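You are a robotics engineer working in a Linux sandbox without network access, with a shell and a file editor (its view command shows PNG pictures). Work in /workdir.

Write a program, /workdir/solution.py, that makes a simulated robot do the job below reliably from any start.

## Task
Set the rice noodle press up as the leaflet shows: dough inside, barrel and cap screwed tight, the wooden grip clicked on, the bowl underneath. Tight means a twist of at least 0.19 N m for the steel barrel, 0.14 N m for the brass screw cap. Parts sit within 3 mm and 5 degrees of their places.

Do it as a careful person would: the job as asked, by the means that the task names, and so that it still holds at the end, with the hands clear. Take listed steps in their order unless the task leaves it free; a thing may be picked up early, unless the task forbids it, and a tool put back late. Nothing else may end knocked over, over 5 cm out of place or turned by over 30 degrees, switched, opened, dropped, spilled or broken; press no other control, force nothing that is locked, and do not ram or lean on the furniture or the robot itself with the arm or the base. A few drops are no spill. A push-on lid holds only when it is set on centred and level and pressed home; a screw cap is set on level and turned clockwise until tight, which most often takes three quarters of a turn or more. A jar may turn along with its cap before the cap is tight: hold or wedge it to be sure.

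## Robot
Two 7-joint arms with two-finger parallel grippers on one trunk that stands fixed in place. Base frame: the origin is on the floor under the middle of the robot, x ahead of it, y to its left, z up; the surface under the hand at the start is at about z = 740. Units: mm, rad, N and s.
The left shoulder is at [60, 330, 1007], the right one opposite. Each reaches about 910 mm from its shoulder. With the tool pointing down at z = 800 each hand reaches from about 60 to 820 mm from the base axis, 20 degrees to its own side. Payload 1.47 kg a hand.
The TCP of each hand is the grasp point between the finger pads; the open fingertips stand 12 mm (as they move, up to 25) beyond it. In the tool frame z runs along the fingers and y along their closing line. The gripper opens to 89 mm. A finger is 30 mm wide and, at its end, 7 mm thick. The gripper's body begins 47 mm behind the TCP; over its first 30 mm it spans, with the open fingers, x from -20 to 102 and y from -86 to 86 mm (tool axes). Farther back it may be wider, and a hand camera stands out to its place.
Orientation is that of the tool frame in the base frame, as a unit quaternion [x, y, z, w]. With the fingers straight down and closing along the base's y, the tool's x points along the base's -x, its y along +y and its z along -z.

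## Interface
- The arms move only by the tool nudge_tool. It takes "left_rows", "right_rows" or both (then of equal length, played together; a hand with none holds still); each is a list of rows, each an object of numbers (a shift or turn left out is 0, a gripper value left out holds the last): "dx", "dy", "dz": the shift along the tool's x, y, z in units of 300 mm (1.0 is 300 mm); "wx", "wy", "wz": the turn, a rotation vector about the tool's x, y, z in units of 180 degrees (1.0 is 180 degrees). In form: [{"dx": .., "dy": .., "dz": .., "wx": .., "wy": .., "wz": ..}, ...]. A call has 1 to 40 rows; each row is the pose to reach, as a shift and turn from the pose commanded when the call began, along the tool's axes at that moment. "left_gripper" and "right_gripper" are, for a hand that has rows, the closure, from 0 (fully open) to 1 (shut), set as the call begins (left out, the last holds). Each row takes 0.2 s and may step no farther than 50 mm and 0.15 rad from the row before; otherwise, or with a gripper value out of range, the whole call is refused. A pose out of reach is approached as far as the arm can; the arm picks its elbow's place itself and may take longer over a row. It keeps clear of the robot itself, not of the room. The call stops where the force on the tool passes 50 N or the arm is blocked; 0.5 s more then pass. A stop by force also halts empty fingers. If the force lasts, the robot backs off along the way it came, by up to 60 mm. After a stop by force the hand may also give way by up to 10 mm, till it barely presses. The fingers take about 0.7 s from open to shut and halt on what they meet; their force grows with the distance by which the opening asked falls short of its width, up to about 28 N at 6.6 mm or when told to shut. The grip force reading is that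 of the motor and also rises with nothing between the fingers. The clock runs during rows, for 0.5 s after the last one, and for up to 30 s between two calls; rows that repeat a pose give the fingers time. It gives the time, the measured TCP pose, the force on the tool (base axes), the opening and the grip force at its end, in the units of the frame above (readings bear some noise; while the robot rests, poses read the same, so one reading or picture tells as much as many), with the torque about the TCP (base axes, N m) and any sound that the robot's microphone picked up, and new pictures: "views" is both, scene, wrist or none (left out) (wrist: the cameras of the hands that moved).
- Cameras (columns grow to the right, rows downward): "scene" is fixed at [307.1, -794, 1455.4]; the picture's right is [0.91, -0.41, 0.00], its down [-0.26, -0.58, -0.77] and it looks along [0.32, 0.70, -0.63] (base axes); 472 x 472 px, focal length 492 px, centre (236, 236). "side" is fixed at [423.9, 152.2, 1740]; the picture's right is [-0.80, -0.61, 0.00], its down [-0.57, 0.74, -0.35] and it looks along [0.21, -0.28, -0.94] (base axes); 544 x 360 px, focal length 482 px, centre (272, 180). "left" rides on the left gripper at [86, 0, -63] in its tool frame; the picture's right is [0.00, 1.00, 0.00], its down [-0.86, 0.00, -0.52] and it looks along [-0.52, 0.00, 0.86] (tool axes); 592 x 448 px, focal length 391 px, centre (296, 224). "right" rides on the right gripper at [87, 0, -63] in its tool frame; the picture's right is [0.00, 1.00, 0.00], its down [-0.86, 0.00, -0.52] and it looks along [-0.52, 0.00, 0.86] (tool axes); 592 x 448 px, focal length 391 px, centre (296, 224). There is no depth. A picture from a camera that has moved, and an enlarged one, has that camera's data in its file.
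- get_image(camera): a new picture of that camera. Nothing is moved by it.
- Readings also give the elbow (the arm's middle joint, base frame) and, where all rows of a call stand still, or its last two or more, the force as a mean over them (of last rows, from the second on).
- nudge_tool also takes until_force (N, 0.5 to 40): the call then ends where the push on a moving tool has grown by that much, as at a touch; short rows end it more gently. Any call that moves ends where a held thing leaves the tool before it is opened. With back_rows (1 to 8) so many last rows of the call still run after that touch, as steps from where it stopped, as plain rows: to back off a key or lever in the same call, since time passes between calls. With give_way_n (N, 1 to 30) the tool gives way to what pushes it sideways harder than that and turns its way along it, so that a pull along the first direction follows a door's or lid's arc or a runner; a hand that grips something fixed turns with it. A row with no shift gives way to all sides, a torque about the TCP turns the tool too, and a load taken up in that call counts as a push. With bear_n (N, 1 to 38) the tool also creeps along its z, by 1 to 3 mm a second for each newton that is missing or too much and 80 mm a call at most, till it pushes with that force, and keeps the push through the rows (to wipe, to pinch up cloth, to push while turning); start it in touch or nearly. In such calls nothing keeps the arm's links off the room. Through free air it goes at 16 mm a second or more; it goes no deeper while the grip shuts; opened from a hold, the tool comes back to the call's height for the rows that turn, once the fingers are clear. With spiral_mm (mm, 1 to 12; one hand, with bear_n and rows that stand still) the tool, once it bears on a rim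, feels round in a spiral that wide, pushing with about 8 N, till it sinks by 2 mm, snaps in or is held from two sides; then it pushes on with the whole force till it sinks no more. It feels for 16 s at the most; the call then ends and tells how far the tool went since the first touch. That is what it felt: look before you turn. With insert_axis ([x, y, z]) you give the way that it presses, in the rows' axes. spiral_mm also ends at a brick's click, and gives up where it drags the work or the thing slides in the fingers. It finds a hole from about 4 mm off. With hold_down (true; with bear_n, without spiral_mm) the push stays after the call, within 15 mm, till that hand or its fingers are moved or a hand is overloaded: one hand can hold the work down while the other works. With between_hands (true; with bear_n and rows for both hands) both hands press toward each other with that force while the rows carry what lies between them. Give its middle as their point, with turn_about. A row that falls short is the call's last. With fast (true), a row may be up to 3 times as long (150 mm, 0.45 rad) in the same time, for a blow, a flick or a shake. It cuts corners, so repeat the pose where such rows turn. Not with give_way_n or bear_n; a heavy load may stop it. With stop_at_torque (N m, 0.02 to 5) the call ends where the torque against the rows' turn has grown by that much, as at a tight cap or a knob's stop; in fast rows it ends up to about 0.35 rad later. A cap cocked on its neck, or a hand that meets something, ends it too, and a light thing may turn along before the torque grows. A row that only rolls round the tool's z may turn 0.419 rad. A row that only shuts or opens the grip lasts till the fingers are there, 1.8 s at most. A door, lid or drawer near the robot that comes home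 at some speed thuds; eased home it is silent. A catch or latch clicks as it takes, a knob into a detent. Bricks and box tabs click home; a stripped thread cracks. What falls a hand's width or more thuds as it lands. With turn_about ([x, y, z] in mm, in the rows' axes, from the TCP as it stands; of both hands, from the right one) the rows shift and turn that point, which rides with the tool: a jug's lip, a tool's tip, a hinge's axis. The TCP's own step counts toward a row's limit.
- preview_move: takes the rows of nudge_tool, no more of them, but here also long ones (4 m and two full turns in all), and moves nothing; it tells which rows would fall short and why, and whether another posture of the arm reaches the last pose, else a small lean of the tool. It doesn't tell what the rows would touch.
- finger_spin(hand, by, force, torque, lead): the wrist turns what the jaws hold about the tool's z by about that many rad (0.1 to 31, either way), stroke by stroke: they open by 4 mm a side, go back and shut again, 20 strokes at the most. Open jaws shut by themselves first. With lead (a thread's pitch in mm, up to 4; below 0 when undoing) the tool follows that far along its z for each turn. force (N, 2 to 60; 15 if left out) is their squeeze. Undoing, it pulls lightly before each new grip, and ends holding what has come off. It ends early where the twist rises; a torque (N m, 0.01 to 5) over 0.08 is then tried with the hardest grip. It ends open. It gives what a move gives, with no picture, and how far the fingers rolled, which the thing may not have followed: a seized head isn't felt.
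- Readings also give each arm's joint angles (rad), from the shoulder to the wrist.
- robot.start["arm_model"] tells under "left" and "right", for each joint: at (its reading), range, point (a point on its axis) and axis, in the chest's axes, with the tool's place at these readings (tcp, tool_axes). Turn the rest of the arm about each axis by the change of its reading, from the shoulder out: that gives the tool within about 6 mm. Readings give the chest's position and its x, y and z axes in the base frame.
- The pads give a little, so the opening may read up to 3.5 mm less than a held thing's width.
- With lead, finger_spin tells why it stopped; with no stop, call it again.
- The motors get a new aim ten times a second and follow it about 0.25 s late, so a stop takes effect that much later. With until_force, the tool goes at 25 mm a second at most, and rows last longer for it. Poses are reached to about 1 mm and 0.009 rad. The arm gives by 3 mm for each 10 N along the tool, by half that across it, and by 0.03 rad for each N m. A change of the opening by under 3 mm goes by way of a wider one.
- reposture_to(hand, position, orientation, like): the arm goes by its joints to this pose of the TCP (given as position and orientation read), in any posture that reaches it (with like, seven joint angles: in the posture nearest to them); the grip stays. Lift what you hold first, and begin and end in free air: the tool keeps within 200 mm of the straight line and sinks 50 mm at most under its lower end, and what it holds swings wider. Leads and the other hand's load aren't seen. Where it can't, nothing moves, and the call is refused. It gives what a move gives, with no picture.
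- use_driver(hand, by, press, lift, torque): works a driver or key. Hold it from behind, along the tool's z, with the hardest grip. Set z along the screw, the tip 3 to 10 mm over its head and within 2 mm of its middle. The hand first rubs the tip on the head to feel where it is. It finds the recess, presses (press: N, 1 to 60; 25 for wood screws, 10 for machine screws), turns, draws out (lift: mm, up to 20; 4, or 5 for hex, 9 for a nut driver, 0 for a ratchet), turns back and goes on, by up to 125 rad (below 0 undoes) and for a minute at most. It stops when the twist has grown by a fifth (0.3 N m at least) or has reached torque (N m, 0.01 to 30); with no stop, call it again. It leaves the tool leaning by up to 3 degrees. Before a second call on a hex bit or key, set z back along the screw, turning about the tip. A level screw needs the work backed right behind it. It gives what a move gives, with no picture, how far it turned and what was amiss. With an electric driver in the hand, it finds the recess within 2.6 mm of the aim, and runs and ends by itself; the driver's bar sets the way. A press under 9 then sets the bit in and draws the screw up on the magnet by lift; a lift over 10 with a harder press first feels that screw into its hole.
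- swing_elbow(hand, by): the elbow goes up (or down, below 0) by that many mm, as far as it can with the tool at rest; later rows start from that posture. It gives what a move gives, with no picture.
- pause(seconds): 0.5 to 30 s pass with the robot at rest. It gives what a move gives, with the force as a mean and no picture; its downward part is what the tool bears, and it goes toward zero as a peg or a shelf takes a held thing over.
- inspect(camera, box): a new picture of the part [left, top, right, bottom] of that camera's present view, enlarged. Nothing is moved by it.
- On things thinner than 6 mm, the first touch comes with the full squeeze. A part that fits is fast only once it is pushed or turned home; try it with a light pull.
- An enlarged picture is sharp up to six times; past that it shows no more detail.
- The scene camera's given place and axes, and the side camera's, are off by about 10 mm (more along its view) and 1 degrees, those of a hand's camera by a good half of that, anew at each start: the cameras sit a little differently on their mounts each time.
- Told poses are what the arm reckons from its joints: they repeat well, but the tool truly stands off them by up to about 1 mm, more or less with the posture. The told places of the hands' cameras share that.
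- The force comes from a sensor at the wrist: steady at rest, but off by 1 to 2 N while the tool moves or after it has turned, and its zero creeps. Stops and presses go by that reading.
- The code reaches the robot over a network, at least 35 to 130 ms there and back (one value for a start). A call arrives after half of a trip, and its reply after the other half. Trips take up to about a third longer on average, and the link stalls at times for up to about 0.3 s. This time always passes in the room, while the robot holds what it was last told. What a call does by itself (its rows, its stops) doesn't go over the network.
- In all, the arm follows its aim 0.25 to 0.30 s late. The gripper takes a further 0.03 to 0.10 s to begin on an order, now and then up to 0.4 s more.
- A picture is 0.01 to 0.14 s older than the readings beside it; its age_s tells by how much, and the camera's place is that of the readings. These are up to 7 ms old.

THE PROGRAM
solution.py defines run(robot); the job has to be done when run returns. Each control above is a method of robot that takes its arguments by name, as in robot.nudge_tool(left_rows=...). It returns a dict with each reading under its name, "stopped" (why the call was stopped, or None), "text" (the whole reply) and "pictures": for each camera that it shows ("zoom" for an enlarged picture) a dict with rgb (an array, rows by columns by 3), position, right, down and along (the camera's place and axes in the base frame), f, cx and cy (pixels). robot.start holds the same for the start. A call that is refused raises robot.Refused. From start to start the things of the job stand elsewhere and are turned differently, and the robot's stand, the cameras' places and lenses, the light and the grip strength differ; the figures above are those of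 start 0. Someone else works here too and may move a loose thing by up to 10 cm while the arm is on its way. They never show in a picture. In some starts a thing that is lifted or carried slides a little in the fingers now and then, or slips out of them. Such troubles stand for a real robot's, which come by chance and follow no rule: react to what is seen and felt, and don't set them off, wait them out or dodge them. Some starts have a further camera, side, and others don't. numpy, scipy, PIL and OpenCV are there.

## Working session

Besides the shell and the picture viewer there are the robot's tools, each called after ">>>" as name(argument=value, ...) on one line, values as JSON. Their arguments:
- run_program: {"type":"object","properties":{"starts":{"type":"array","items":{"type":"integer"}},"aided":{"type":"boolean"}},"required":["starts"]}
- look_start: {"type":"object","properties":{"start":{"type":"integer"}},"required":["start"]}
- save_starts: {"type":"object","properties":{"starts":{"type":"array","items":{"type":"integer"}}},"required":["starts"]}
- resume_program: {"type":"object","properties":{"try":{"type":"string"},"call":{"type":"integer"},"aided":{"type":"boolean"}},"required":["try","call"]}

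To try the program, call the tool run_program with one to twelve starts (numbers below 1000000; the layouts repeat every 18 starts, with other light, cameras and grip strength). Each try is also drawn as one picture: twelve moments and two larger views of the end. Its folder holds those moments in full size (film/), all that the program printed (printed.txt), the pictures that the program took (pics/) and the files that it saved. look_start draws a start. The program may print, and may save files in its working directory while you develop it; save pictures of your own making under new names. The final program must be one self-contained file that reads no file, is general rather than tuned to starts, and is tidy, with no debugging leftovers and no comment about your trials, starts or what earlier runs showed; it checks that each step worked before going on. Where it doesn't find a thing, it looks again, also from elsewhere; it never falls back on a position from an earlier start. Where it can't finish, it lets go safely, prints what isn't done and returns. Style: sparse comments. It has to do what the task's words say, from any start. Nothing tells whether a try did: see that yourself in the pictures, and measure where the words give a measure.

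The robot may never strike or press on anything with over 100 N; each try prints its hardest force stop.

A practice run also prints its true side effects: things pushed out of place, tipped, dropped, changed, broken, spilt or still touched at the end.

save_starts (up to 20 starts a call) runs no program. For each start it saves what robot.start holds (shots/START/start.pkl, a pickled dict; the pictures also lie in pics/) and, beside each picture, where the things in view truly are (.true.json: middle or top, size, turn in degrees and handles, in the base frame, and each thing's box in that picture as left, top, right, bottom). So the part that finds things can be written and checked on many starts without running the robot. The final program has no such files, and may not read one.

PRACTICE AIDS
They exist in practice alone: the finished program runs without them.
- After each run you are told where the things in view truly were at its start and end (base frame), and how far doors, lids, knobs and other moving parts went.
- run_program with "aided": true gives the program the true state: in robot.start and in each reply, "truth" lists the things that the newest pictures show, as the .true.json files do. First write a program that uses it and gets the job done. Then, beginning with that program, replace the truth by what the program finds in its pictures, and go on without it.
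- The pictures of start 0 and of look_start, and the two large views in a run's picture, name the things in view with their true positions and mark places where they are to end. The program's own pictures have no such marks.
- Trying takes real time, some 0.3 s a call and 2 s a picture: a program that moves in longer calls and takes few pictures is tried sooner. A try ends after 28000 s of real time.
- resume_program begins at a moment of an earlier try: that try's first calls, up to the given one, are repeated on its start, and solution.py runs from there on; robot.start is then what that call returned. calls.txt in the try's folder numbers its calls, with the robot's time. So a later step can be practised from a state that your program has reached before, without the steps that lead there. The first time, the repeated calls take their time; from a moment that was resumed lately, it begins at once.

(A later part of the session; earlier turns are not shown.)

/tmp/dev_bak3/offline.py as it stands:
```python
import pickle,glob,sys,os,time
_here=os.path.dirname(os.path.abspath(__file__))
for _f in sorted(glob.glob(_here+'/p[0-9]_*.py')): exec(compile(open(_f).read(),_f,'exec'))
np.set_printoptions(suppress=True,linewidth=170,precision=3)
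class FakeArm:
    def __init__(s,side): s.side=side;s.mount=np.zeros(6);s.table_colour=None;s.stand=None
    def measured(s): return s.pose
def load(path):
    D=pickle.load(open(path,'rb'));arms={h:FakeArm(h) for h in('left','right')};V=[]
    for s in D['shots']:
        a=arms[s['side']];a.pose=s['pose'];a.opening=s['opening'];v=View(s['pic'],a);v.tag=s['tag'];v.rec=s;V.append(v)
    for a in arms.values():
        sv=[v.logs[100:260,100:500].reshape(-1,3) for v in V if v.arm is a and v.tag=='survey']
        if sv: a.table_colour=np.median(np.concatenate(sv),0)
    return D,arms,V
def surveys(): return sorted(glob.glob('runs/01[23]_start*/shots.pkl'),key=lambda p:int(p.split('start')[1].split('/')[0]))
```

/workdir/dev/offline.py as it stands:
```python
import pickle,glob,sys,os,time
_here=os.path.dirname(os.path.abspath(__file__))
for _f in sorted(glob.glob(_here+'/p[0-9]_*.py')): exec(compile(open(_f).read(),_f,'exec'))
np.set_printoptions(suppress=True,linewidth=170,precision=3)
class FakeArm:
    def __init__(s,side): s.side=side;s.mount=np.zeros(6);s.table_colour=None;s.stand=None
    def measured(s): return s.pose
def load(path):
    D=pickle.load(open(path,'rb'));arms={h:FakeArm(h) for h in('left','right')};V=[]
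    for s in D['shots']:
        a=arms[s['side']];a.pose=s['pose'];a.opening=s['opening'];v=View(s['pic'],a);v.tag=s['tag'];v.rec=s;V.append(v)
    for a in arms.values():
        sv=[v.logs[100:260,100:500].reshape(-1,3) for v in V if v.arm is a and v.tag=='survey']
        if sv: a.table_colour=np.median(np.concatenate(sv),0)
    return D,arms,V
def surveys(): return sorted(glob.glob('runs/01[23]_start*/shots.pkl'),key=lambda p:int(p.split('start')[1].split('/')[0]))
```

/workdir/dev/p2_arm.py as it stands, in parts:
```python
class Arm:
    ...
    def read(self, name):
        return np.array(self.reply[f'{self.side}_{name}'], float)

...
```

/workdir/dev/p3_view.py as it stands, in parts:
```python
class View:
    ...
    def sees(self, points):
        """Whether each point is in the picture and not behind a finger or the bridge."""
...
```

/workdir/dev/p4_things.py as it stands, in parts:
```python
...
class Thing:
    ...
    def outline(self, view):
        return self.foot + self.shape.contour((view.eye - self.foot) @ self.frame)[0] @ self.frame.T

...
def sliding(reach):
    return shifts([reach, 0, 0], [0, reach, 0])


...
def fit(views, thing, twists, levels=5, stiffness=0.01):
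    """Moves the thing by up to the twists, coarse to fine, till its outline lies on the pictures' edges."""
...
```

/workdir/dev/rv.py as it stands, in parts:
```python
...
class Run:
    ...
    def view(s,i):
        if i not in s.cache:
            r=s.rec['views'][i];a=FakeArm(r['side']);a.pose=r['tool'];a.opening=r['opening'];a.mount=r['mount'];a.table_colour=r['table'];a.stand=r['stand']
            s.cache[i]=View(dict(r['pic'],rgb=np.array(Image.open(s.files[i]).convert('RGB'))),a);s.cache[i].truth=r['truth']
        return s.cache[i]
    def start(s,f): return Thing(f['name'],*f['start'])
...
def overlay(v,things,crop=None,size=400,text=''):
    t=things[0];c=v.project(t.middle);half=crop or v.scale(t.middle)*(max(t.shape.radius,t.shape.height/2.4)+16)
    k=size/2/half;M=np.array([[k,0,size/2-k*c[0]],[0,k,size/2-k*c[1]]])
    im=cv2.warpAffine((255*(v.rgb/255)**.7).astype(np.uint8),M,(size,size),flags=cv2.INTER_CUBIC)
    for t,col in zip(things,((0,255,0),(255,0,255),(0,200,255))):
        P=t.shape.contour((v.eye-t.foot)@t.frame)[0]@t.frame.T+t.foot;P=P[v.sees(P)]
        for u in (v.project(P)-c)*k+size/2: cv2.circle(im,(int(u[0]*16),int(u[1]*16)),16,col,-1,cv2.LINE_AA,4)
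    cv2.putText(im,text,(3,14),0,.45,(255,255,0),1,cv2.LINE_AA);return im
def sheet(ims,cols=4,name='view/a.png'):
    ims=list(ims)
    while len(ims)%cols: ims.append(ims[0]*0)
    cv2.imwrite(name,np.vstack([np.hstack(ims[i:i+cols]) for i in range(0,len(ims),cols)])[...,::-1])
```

```bash
cd /workdir; sed -n '/> place_bowl/,$p' runs/026_start0/log.txt | cut -c1-190 | head -48; echo; sed -n '/> fit_part barrel/,$p' runs/026_start2/log.txt | cut -c1-190 | head -36; echo; sed -n '/> fit_part disc/,/> insert/p' runs/026_start8/log.txt | cut -c1-190
```

```text
 178  470.7  > place_bowl bowl
 178  470.7    > ready bowl
 178  470.7    > pick plan(R hold(bowl -0.00 o30) yaw -1.9 cost 1.0 -> bowl[ 520.2 -100.6  740. ]^0 s0.00 m0)
 181  478.3      fit verify bowl s=0.81 m=130 foot [ 719.1 -451.1  740. ] d [-0.3  0.9  0. ] da 0.000 lean 0.0 | err [ 0.1 -0.1  0.5] prior [ 0.4 -1.   0.5] tilt 0
 186  484.8    > set_down R [ 521.  -150.8  796.5] R
 188  492.2      stop: row 12 (right hand): touch  [520.7, -151.0, 799.0] [-0.3, -0.3, -0.7] 6.0
 191  494.9      fit verify bowl s=0.87 m=140 foot [ 521.8 -103.3  740. ] d [ 2.1 -2.8  0. ] da 0.000 lean 0.0 | err [-0.2 -0.3  0.5] prior [-2.3  2.5  0.5] tilt 0
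 191  494.9    > slide_bowl
 194  499.8      fit verify bowl s=1.00 m=192 foot [ 523.2 -103.8  740. ] d [ 1.4 -0.5  0. ] da 0.000 lean 0.0 | err [ 1.2 -0.8  0.5] prior [-0.2 -0.3  0.5] tilt 0
 201  512.0      fit slide_bowl bowl s=0.83 m=68 foot [ 592.  -101.3  740. ] d [ 1.7 -0.8  0. ] da 0.000 lean 0.0 | err [ 1.  -0.3  0.5] prior [-0.8  0.4  0.5] tilt 0
 205  518.3      fit slide_bowl bowl s=0.76 m=63 foot [ 640.  -100.7  740. ] d [ 1.7 -0.2  0. ] da 0.000 lean 0.0 | err [ 1.  -0.7  0.5] prior [-0.8 -0.5  0.5] tilt 0
 209  522.7      fit slide_bowl bowl s=0.77 m=57 foot [ 646.5 -100.9  740. ] d [-0.8 -0.3  0. ] da 0.000 lean 0.0 | err [ 1.5 -0.9  0.5] prior [ 2.2 -0.5  0.5] tilt 0
 213  527.0      fit slide_bowl bowl s=0.73 m=56 foot [ 650.7 -100.7  740. ] d [ 0.5 -0.2  0. ] da 0.000 lean 0.0 | err [ 0.7 -0.7  0.5] prior [ 0.2 -0.5  0.5] tilt 0
 220  547.8    fit place_bowl bowl s=0.35 m=43 foot [ 653. -106.  740.] d [ 2.2 -5.2  0. ] da 0.000 lean 0.0 | err [ 3.  -6.   0.5] prior [ 0.7 -0.7  0.5] tilt 0
 220  547.8  ! place_bowl the bowl is not under the outlet
 220  547.8  > place_bowl bowl
 220  547.8    > ready bowl
 220  547.8      > staging bowl[ 653. -106.  740.]^0 s0.35 m43
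 220  547.8      > shove bowl[ 653. -106.  740.]^0 s0.35 m43
 226  579.2      > search bowl
 226  579.2        > examine bowl [ 718.  -105.9  763.5]
 234  605.6          reposture [-0.628, -0.731, 0.094, 2.445, 0.084, 1.229, -0.12] None
 238  615.8        < examine bowl[707.9 -96.6 740.8]^0 s0.71 m94 | err [-0.1 -0.6  1.3] tilt 0 age 0
 238  615.8      < search True 
 238  615.8    > pick plan(R hold(bowl 0.18 o30) yaw -1.0 cost 4.7 -> bowl[ 520.2 -100.6  740. ]^0 s0.00 m0)
 241  639.5      fit verify bowl s=0.88 m=138 foot [707.3 -96.8 740. ] d [-0.6 -0.2  0. ] da 0.000 lean 0.0 | err [-0.7 -0.8  0.5] prior [-0.1 -0.6  0.5] tilt 0
 246  647.3    > set_down R [ 524.8 -151.1  795.2] R
 248  656.6      stop: row 11 (right hand): touch  [524.8, -151.2, 797.8] [-0.5, 0.2, -0.4] 6.0
 251  659.3      fit verify bowl s=0.85 m=135 foot [ 521.9 -103.1  740. ] d [ 1.1 -2.6  0. ] da 0.000 lean 0.0 | err [-0.1 -0.1  0.5] prior [-1.2  2.5  0.5] tilt 0
 251  659.3    > slide_bowl
 254  664.0      fit verify bowl s=1.00 m=193 foot [ 522.9 -103.4  740. ] d [ 0.9 -0.3  0. ] da 0.000 lean 0.0 | err [ 0.9 -0.4  0.5] prior [-0.1 -0.1  0.5] tilt 0
 259  674.2      fit slide_bowl bowl s=0.75 m=67 foot [ 591.2 -100.4  740. ] d [0.9 0.2 0. ] da 0.000 lean 0.0 | err [ 1.2 -0.4  0.5] prior [ 0.2 -0.6  0.5] tilt 0
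 263  680.4      fit slide_bowl bowl s=0.69 m=60 foot [ 639.5 -101.2  740. ] d [ 1.2 -0.6  0. ] da 0.000 lean 0.0 | err [ 1.5 -0.2  0.5] prior [0.2 0.5 0.5] tilt 0
 267  684.9      fit slide_bowl bowl s=0.74 m=59 foot [ 646.9 -100.2  740. ] d [-0.3  0.3  0. ] da 0.000 lean 0.0 | err [ 0.9 -0.2  0.5] prior [ 1.2 -0.5  0.5] tilt 0
 273  691.3      fit slide_bowl bowl s=0.73 m=57 foot [ 650.7 -100.5  740. ] d [0.5 0.  0. ] da 0.000 lean 0.0 | err [ 0.7 -0.5  0.5] prior [ 0.2 -0.5  0.5] tilt 0
 280  710.8    fit place_bowl bowl s=0.37 m=43 foot [ 652.2 -103.5  740. ] d [ 1.5 -3.   0. ] da 0.000 lean 0.0 | err [ 2.2 -3.5  0.5] prior [ 0.7 -0.5  0.5] tilt 0
 280  710.8  ! place_bowl the bowl is not under the outlet
 280  710.8  > place_bowl bowl
 280  710.8    > ready bowl
 280  710.8      > staging bowl[ 652.2 -103.5  740. ]^0 s0.37 m43
 280  710.8      > shove bowl[ 652.2 -103.5  740. ]^0 s0.37 m43
 282  739.2        reposture [-0.63, -0.733, 0.096, 2.445, 0.087, 1.229, -0.124] None
 288  755.7      > search bowl
 288  755.7        > examine bowl [ 717.2 -103.5  763.5]
 298  781.4        < examine bowl[703.8 -91.5 741.1]^0 s0.68 m87 | err [-0.2 -0.5  1.6] tilt 0 age 0
 298  781.4      < search True 
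 298  781.4    > pick plan(R hold(bowl 0.24 o30) yaw -1.2 cost 7.2 -> bowl[ 520.2 -100.6  740. ]^0 s0.00 m0)
 301  812.1      fit verify bowl s=0.76 m=128 foot [703.5 -90.6 740. ] d [-0.3  0.9  0. ] da 0.000 lean 0.0 | err [-0.5  0.4  0.5] prior [-0.2 -0.5  0.5] tilt 0

  89  206.8  > fit_part barrel
  89  206.8    > ready barrel
  89  206.8    > pick plan(L hold(barrel 0.16 o65) yaw 0.0 cost 0.2 -> barrel[649.1  -0.3 857. ]^0 s0.00 m0)
  91  211.1      fit verify barrel s=0.77 m=117 foot [690.3 333.6 740. ] d [-0.3  0.3  0. ] da 0.000 lean 0.0 | err [-0.7 -0.4  0.5] prior [-0.4 -0.8  0.5] tilt 0
  97  218.8      fit verify barrel s=0.81 m=86 foot [689.8 333.5 740. ] d [-0.5 -0.1  0. ] da 0.000 lean 0.0 | err [-1.2 -0.5  0.5] prior [-0.7 -0.4  0.5] tilt 0
  98  220.8    > insert L -0.70
  99  223.9      stop: row 12 (left hand): the held thing left the tool  [659.7, 128.2, 928.2] [-0.3, -1.3, -0.2] 0.0
  99  223.9    ! insert the left arm was stopped on its way
  99  223.9  ! fit_part the left arm was stopped on its way
  99  223.9  > fit_part barrel
  99  223.9    > ready barrel
 101  226.4      > search barrel
 101  226.4        > examine barrel [662.6 129.7 785. ]
 109  243.3        < examine barrel[690.  225.7 740. ]^0 s0.49 m50 | err [ 6.  -1.3 -3.5] tilt 9 age 0
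 109  243.3      < search True 
 109  243.3    > pick plan(L hold(barrel 0.16 o65) yaw -0.2 cost 0.2 -> barrel[649.1  -0.3 857. ]^0 s0.00 m0)
 111  271.0      reposture [-0.628, -0.735, 0.093, 2.447, 0.089, 1.227, -0.122] None
 113  275.5      fit verify barrel s=0.28 m=17 foot [684.6 227.1 740. ] d [-5.5  1.4  0. ] da 0.000 lean 0.0 | err [ 0.6  0.1 -3.5] prior [ 6.  -1.3 -3.5] tilt 9
 113  275.5    ! pick the barrel is not where it was
 113  275.5  ! fit_part the barrel is not where it was
 113  275.5  > fit_part barrel
 113  275.5    > ready barrel
 113  275.5      > search barrel
 113  275.5        > examine barrel [690.  225.7 785. ]
 122  293.3        < examine barrel[689.4 225.7 740. ]^0 s0.46 m52 | err [ 5.4 -1.3 -3.5] tilt 9 age 0
 122  293.3      < search True 
 122  293.3    > pick plan(L hold(barrel 0.16 o65) yaw 0.2 cost 0.3 -> barrel[649.1  -0.3 857. ]^0 s0.00 m0)
 124  310.4      fit verify barrel s=0.31 m=22 foot [684.4 225.3 740. ] d [-5.  -0.3  0. ] da 0.000 lean 0.0 | err [ 0.4 -1.7 -3.5] prior [ 5.4 -1.3 -3.5] tilt 9
 124  310.4    ! pick the barrel is not where it was
 124  310.4  ! fit_part the barrel is not where it was
 124  310.4  > fit_part barrel
 124  310.4    > ready barrel
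 124  310.4      > search barrel
 124  310.4        > examine barrel [689.4 225.7 785. ]
 133  328.7        < examine barrel[689.1 225.8 740. ]^0 s0.45 m49 | err [ 5.1 -1.2 -3.5] tilt 9 age 0
 133  328.7      < search True 

  39   91.0  > fit_part disc
  39   91.0    > ready disc
  39   91.0    > pick plan(L hold(disc 0.08 o57) yaw 0.0 cost 0.0 -> disc[649.6 300.3 849. ]^0 s0.00 m0)
  42  108.5      fit verify disc s=0.96 m=80 foot [749.6 331.1 740. ] d [ 1.6 -0.3  0. ] da 0.000 lean 0.0 | err [ 0.6 -0.9  0. ] prior [-1.  -0.6  0. ] tilt 0
  48  114.2      fit verify disc s=0.86 m=69 foot [749.8 331.1 740. ] d [0.2 0.  0. ] da 0.000 lean 0.0 | err [ 0.8 -0.9  0. ] prior [ 0.6 -0.9  0. ] tilt 0
  49  115.9    > insert L 0.00
  50  118.2  > fit_part disc
  50  118.2    > ready disc
  52  120.6      > search disc
  52  120.6        > seated disc
  56  128.2          fit seated disc s=0.00 m=13 foot [649.6 300.3 820. ] d [ 0.  0. -5.] da 0.000 lean 0.0 | err [-99.4 -32.7  80. ] prior [-99.4 -32.7  85. ] tilt 0
  56  128.2        < seated False 
  56  128.2        > examine disc [696.6 316.1 748.1]
  64  144.9        < examine disc[748.5 332.8 740.7]^0 s0.86 m79 | err [-0.5 -0.2  0.7] tilt 0 age 0
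  64  144.9      < search True 
  64  144.9    > pick plan(L hold(disc 0.08 o57) yaw 0.0 cost 0.0 -> disc[649.6 300.3 849. ]^0 s0.00 m0)
  67  163.8      fit verify disc s=0.97 m=82 foot [749.1 333.1 740. ] d [0.6 0.3 0. ] da 0.000 lean 0.0 | err [0.1 0.1 0. ] prior [-0.5 -0.2  0. ] tilt 0
  73  169.4      fit verify disc s=0.91 m=70 foot [749.2 333.1 740. ] d [0.1 0.  0. ] da 0.000 lean 0.0 | err [0.2 0.1 0. ] prior [0.1 0.1 0. ] tilt 0
  74  171.0    > insert L 0.00
```

```bash
cd /workdir; cat > /tmp/t15.py <<'E'
exec(open('/workdir/dev/rv.py').read())
ims=[]
for path in ['runs/026_start0','runs/026_start5','runs/026_start8','runs/026_start1']:
    r=Run(path);f=[f for f in r.fits if f['who']=='place_bowl'][0]
    for i in f['views']:
        v=r.view(i);t=r.start(f);ims.append(overlay(v,[t],size=380,text=path[9:]));o=fit([v],t,sliding(6))
        print(path,i,'vis %.2f'%v.sees(t.outline(v)).mean(),'s %.2f'%o.score,(o.foot-t.foot)[:2],(v.eye-t.middle).round())
sheet(ims,4)
E
python3 /tmp/t15.py
```

```text
runs/026_start0 56 vis 1.00 s 0.26 [-1.125  3.75 ] [  -1. -264.   79.]
runs/026_start0 57 vis 1.00 s 0.56 [ 2.25 -5.25] [-180.  194.   78.]
runs/026_start5 51 vis 1.00 s 0.44 [0.75 6.  ] [-140. -223.   76.]
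runs/026_start5 52 vis 1.00 s 0.15 [-1.5   5.25] [  38. -262.   76.]
runs/026_start8 65 vis 1.00 s 0.42 [0.  4.5] [-107. -243.   77.]
runs/026_start8 66 vis 1.00 s 0.33 [ 0.  -4.5] [-82. 249.  77.]
runs/026_start1 50 vis 1.00 s 0.19 [0. 3.] [  36. -261.   76.]
runs/026_start1 51 vis 1.00 s 0.54 [ 0.    -0.375] [-202.  169.   79.]
```

View /workdir/view/a.png

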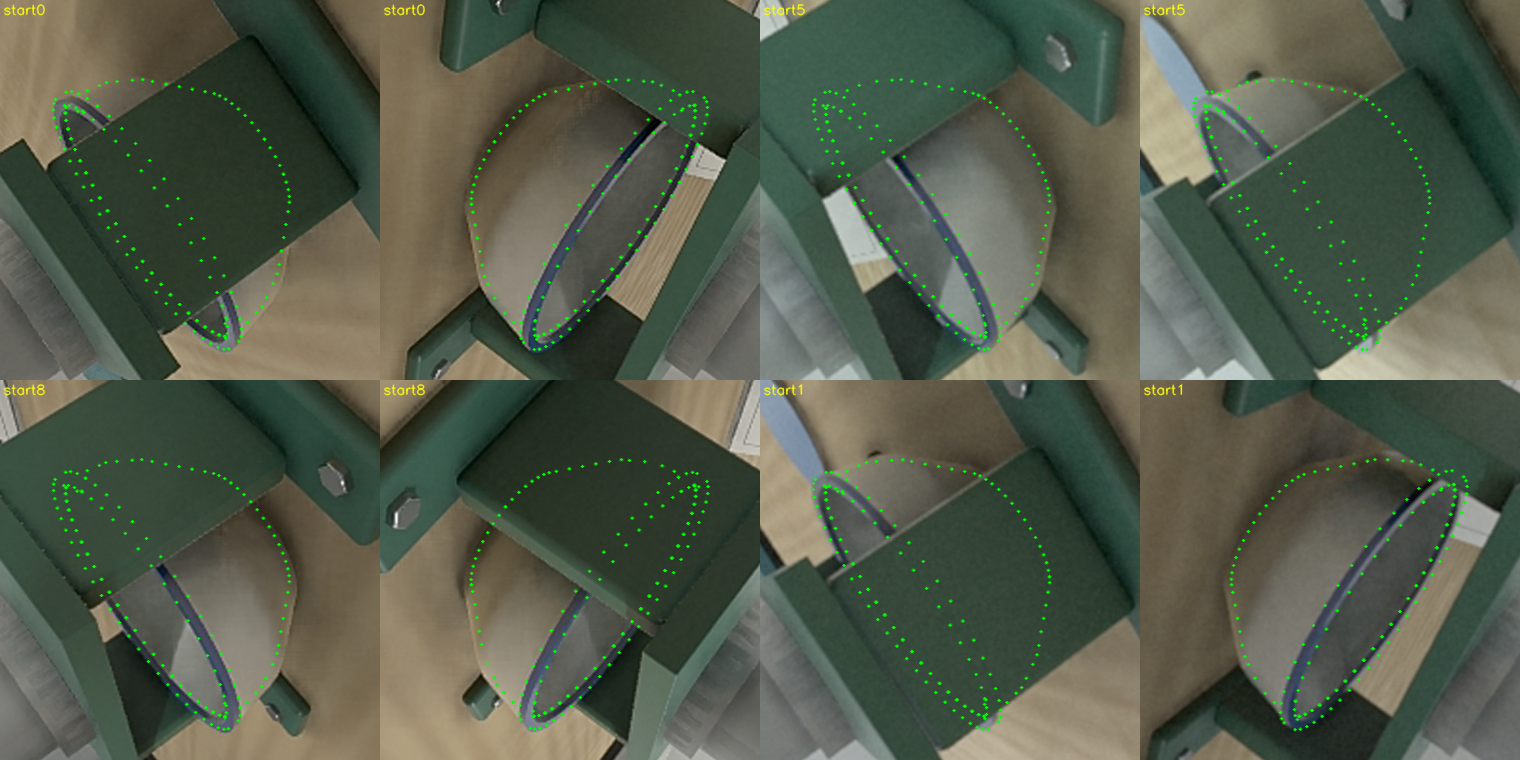

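```bash
cd /workdir; ls; ls dev; wc -l dev/p*.py; cat dev/build.sh; cat dev/p1_base.py dev/p2_arm.py
```

```text
dev
pics
runs
shots
solution.py
start0
view
ba0.py
ba1.py
build.sh
cal.pkl
collect.py
debug.py
e_drop.py
e_survey.py
h1.py
inject.py
lib0.py
lib1.py
mkres.py
mont.py
offline.py
ortho.py
p1_base.py
p2_arm.py
p3_view.py
p4_things.py
p5_room.py
p6_job.py
rv.py
show.py
sum.py
t_drop.py
t_fits.py
x0.npy
x_drag.py
x_reach.py
x_res.py
x_seated.py
   88 dev/p1_base.py
  200 dev/p2_arm.py
  171 dev/p3_view.py
  315 dev/p4_things.py
  353 dev/p5_room.py
  556 dev/p6_job.py
 1683 total
#!/bin/bash
# build.sh [final] [extra.py ...] [python statement ...]
cd /workdir
python3 - "$@" <<'P'
import glob,sys
s='\n\n\n'.join(open(f).read().strip('\n') for f in sorted(glob.glob('dev/p[0-9]_*.py')))+'\n'
if 'final' not in sys.argv:
    s+=open('dev/debug.py').read()
    for a in sys.argv[1:]: s+=(open('dev/'+a).read() if a.endswith('.py') else a)+'\n'
open('solution.py','w').write(s);compile(s,'solution.py','exec');print(len(s.split('\n')),'lines')
P
"""Assembles the rice noodle press in the leaflet's order. Units: mm, rad, N."""
import collections
import contextlib
import functools
import itertools
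import math
from dataclasses import dataclass, replace

import cv2
import numpy as np
from scipy.ndimage import gaussian_filter1d, maximum_filter, maximum_filter1d
from scipy.optimize import least_squares
from scipy.spatial.transform import Rotation

TABLE = 740.0
UP = np.array([0.0, 0.0, 1.0])
FLIP = np.diag([1.0, -1.0, -1.0])
YAWS = np.linspace(-math.pi, math.pi, 36, endpoint=False)
OPEN = 88.7
LONGEST = 632.0
MOST_LEAN = 1.1
FELL_SHORT = 'fell short'
CAMERA_AT = np.array([86.5, 0.0, -63.3])
CAMERA_AXES = np.array([[0.0, 1.0, 0.0], [-0.856, 0.0, -0.517], [-0.517, 0.0, 0.856]]).T
CAMERA_PITCH = 0.543

# The stand in its own frame: x across the bridge, y along it.
BRIDGE = (33.9, 82.85)
BRIDGE_TOP, BRIDGE_UNDER, COLLAR_TOP = TABLE + 85, TABLE + 75.4, TABLE + 93
OUTLET = 15.0


class Trouble(Exception):
    """A step did not work out as meant."""


def norm(v):
    return float(np.linalg.norm(v))


def unit(v):
    return v / np.maximum(np.linalg.norm(v, axis=-1, keepdims=True), 1e-9)


def turn(v):
    return Rotation.from_rotvec(v).as_matrix()


def turn_z(a):
    c, s = math.cos(a), math.sin(a)
    return np.array([[c, -s, 0], [s, c, 0], [0, 0, 1.0]])


def heading(a):
    return np.stack([np.cos(a), np.sin(a), np.zeros_like(a)], -1)


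def wrap(a):
    return (a + math.pi) % (2 * math.pi) - math.pi


def angle(a, b):
    return math.atan2(norm(np.cross(a, b)), float(a @ b))


def swing(a, b):
    """Rotation vector of the shortest turn from direction a to b."""
    return unit(np.cross(a, b)) * angle(a, b)


def attitude(yaw, tilt=0.0, roll=0.0):
    """Fingers down and tilted toward yaw; without roll the camera is on that side."""
    return turn_z(yaw) @ turn([0, -tilt, 0]) @ FLIP @ turn_z(roll)


def ramp(x, zero, one):
    return np.clip((x - zero) / (one - zero), 0, 1)


def lattice(*axes):
    return np.stack(np.meshgrid(*axes, indexing='ij'), -1).reshape(-1, len(axes)).astype(float)


def fingertip(width):
    """How far the fingertips stand beyond the TCP; they ride on 55 mm links."""
    return math.sqrt(55 ** 2 - (width / 2 - 8.9) ** 2) - 30.0


class Arm:
    """One arm, with an estimate of the pose that it was last told."""

    def __init__(self, robot, side):
        self.robot, self.side = robot, side
        self.sign = 1 if side == 'left' else -1
        self.shoulder = np.array([60.0, 330.0 * self.sign, 1007.0])
        self.reply = robot.start
        self.p, self.R = self.measured()
        self.mount = np.zeros(6)
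        self.table_colour = None
        self.stand = None
        self.hold = None
        self.origin = None
        self.sounds = []

    def read(self, name):
        return np.array(self.reply[f'{self.side}_{name}'], float)

    def measured(self):
        return self.read('position'), Rotation.from_quat(self.read('orientation')).as_matrix()

    @property
    def opening(self):
        return float(self.read('opening'))

    @property
    def empty(self):
        return self.opening < 1.5

    def is_at(self, p, R):
        here, axes = self.measured()
        return norm(here - p) < 6 and Rotation.from_matrix(axes.T @ R).magnitude() < 0.04

    def twisted(self):
        """Whether the elbow has swung far out or the wrist has turned over."""
        joints = self.read('joint angles')
        return abs(joints[2]) > 0.9 or abs(joints[4]) > 1.3 or joints[5] < 0

    def azimuth(self, p):
        return math.atan2(p[1] - self.shoulder[1], p[0] - self.shoulder[0])

    def wrist(self, p, R):
        z = R[:, 2]
        knee = p - 247 * z
        out = knee - self.shoulder
        return knee - 76 * unit(out - (out @ z) * z)

    def stretch(self, p, R):
        """Distance from shoulder to wrist; 649 with the arm straight."""
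        return norm(self.wrist(p, R) - self.shoulder)

    def effort(self, p, R):
        """How awkward the pose is for the arm; infinite if it will not do."""
        if -R[2, 2] < math.cos(MOST_LEAN):
            return math.inf
        wrist = self.wrist(p, R)
        stretch, across = norm(wrist - self.shoulder), max(-self.sign * self.azimuth(wrist) - 0.4, 0)
        roll = self.sign * (self.split(R, self.azimuth(p))[3] - self.azimuth(p))
        if not 290 < stretch < LONGEST or wrist[0] < 190 or not (-1.7 if across else -2.3) < roll < 2.3:
            return math.inf
        return (max(stretch - 590, 0) / 30) ** 2 + (roll / 1.5) ** 2 + (across / 0.4) ** 2 + 2 * (1 + R[2, 2])

    def within_reach(self, p, R):
        """The pose, leaned about the fingertips if the arm is too short for it."""
        tips, axis = p + 20 * R[:, 2], np.cross(heading(self.azimuth(p)), UP)
        for _ in range(60):
            if self.stretch(p, R) <= LONGEST + 5:
                break
            R = turn(axis * 0.015) @ R
            p = tips - 20 * R[:, 2]
        return p, R

    def split(self, R, near):
        lean = swing(-UP, R[:, 2])
        x = turn(-lean) @ R[:, 0]
        return np.r_[lean, near + wrap(math.atan2(x[1], x[0]) - near)]

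    def blend(self, p, R):
        """Attitudes on the way to R, turning the way that the last joint has room for."""
        a = self.split(self.R, self.azimuth(self.p) + self.sign * self.read('joint angles')[6])
        b = self.split(R, self.azimuth(p))

        def at(s):
            c = a + (b - a) * s
            return turn(c[:3]) @ turn_z(c[3]) @ FLIP
        return at, norm(b - a)

    def note(self, reply):
        self.reply = reply
        if reply.get('heard'):
            self.sounds.append(str(reply['heard']))
        return reply

    def play(self, poses, width=None, **options):
        """Runs the poses as rows; returns why it stopped, or None."""
        rows = []
        for p, R in poses:
            step = np.r_[self.R.T @ (p - self.p) / 300, Rotation.from_matrix(self.R.T @ R).as_rotvec() / math.pi]
            rows.append(dict(zip(('dx', 'dy', 'dz', 'wx', 'wy', 'wz'), step.tolist())))
        options[f'{self.side}_rows'] = rows
        if width is not None:
            options[f'{self.side}_gripper'] = float(np.clip(1 - width / OPEN, 0, 1))
        stopped = self.note(self.robot.nudge_tool(**options))['stopped']
        p, R = self.measured()
        start, goal, aim = self.p, *poses[-1]
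        way = goal - start
        off = Rotation.from_matrix(R @ aim.T).as_rotvec()
        if 'bear_n' in options or 'give_way_n' in options or norm(off) > 0.04:
            self.p, self.R = p, R
        elif stopped and 'until_force' in options:
            self.p, self.R = start + way * ((p - start) @ way) / max(way @ way, 1e-6), aim
        elif stopped:
            self.p, self.R = p, aim
        else:
            trust = min(1.0, norm(way) / 120)
            self.p, self.R = goal + (p - goal) * trust, turn(off * 0.4 * trust) @ aim
        return stopped

    def follow(self, poses, width=None, **options):
        while poses:
            count = 1
            while (count < min(40, len(poses)) and norm(poses[count][0] - self.p) < 560
                   and np.trace(self.R.T @ poses[count][1]) > -0.7):
                count += 1
            stopped = self.play(poses[:count], width, **options)
            if stopped:
                return stopped
            goal, poses = poses[count - 1], poses[count:]
            if poses and norm(goal[0] - self.p) > 8:
                return FELL_SHORT
        return None

    def through(self, corners, step=30.0, width=None, rest=0, **options):
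        """Moves through the poses, starting and ending gently."""
        corners = [(self.p, self.R)] + corners
        legs = [(a, b[0] - a[0], Rotation.from_matrix(a[1].T @ b[1]).as_rotvec()) for a, b in zip(corners, corners[1:])]
        ends = np.cumsum([0] + [max(norm(shift) / step, norm(w) / 0.1, 1e-6) for _, shift, w in legs])
        paces = np.ones(math.ceil(ends[-1]))
        if step > 10 and len(paces) > 1:
            paces = np.r_[0.35, 0.7, paces[2:], 0.7, 0.35]
        poses = []
        for s in np.interp(np.cumsum(paces) / paces.sum() * ends[-1], ends, np.arange(len(ends))):
            k = min(int(s), len(legs) - 1)
            (p, R), shift, w = legs[k]
            poses.append(self.within_reach(p + shift * (s - k), R @ turn(w * (s - k))))
        return self.follow(poses + poses[-1:] * rest, width, **options)

    def line(self, p, R=None, **options):
        return self.through([(p, self.R if R is None else R)], **options)

    def settle(self, p, R=None):
        """Goes to a nearby pose and trims away what the readings show to be left."""
        self.line(p, R, step=12, rest=1)
        for _ in range(2):
            miss = p - self.measured()[0]
            if norm(miss) < 0.6:
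                break
            self.line(self.p + miss * 0.8, rest=1)
        self.p = (self.p + p) / 2

    def feel(self, p, R=None, force=4.0, step=2.0):
        """Moves until a touch; returns whether there was one."""
        return bool(self.line(p, R, step=step, until_force=force))

    def grip(self, width):
        self.play([(self.p, self.R)], width)
        return self.opening

    def spin(self, **options):
        reply = self.note(self.robot.finger_spin(hand=self.side, force=22, **options))
        self.p, self.R = self.measured()
        return reply

    def camera(self):
        """The camera's place and axes in the tool's frame."""
        return CAMERA_AT + CAMERA_AXES @ self.mount[:3], CAMERA_AXES @ turn(self.mount[3:])

    def aim(self, point, distance, R):
        """The TCP's place from which the camera looks at the point."""
        eye, axes = self.camera()
        return point - R @ (eye + distance * axes[:, 2])

    def look(self, point=None, radius=None):
        """A picture of the hand's camera, enlarged round the point if one is given."""
        if point is None:
            return View(self.robot.get_image(camera=self.side)['pictures'][self.side], self)
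        whole = self.robot.start['pictures'][self.side]
        (p, R), (eye, axes) = self.measured(), self.camera()
        d = ((point - p) @ R - eye) @ axes
        size = np.array(whole['rgb'].shape[1::-1], float)
        half = size / 2 * np.clip(2 * radius * whole['f'] / max(d[2], 1) / size[1], 0.2, 1)
        middle = np.clip(size / 2 + whole['f'] * d[:2] / max(d[2], 1), half, size - half)
        box = np.r_[middle - half, middle + half].round().astype(int).tolist()
        return View(self.robot.inspect(camera=self.side, box=box)['pictures']['zoom'], self)

    def carried(self):
        return self.hold.thing(*self.measured())
```

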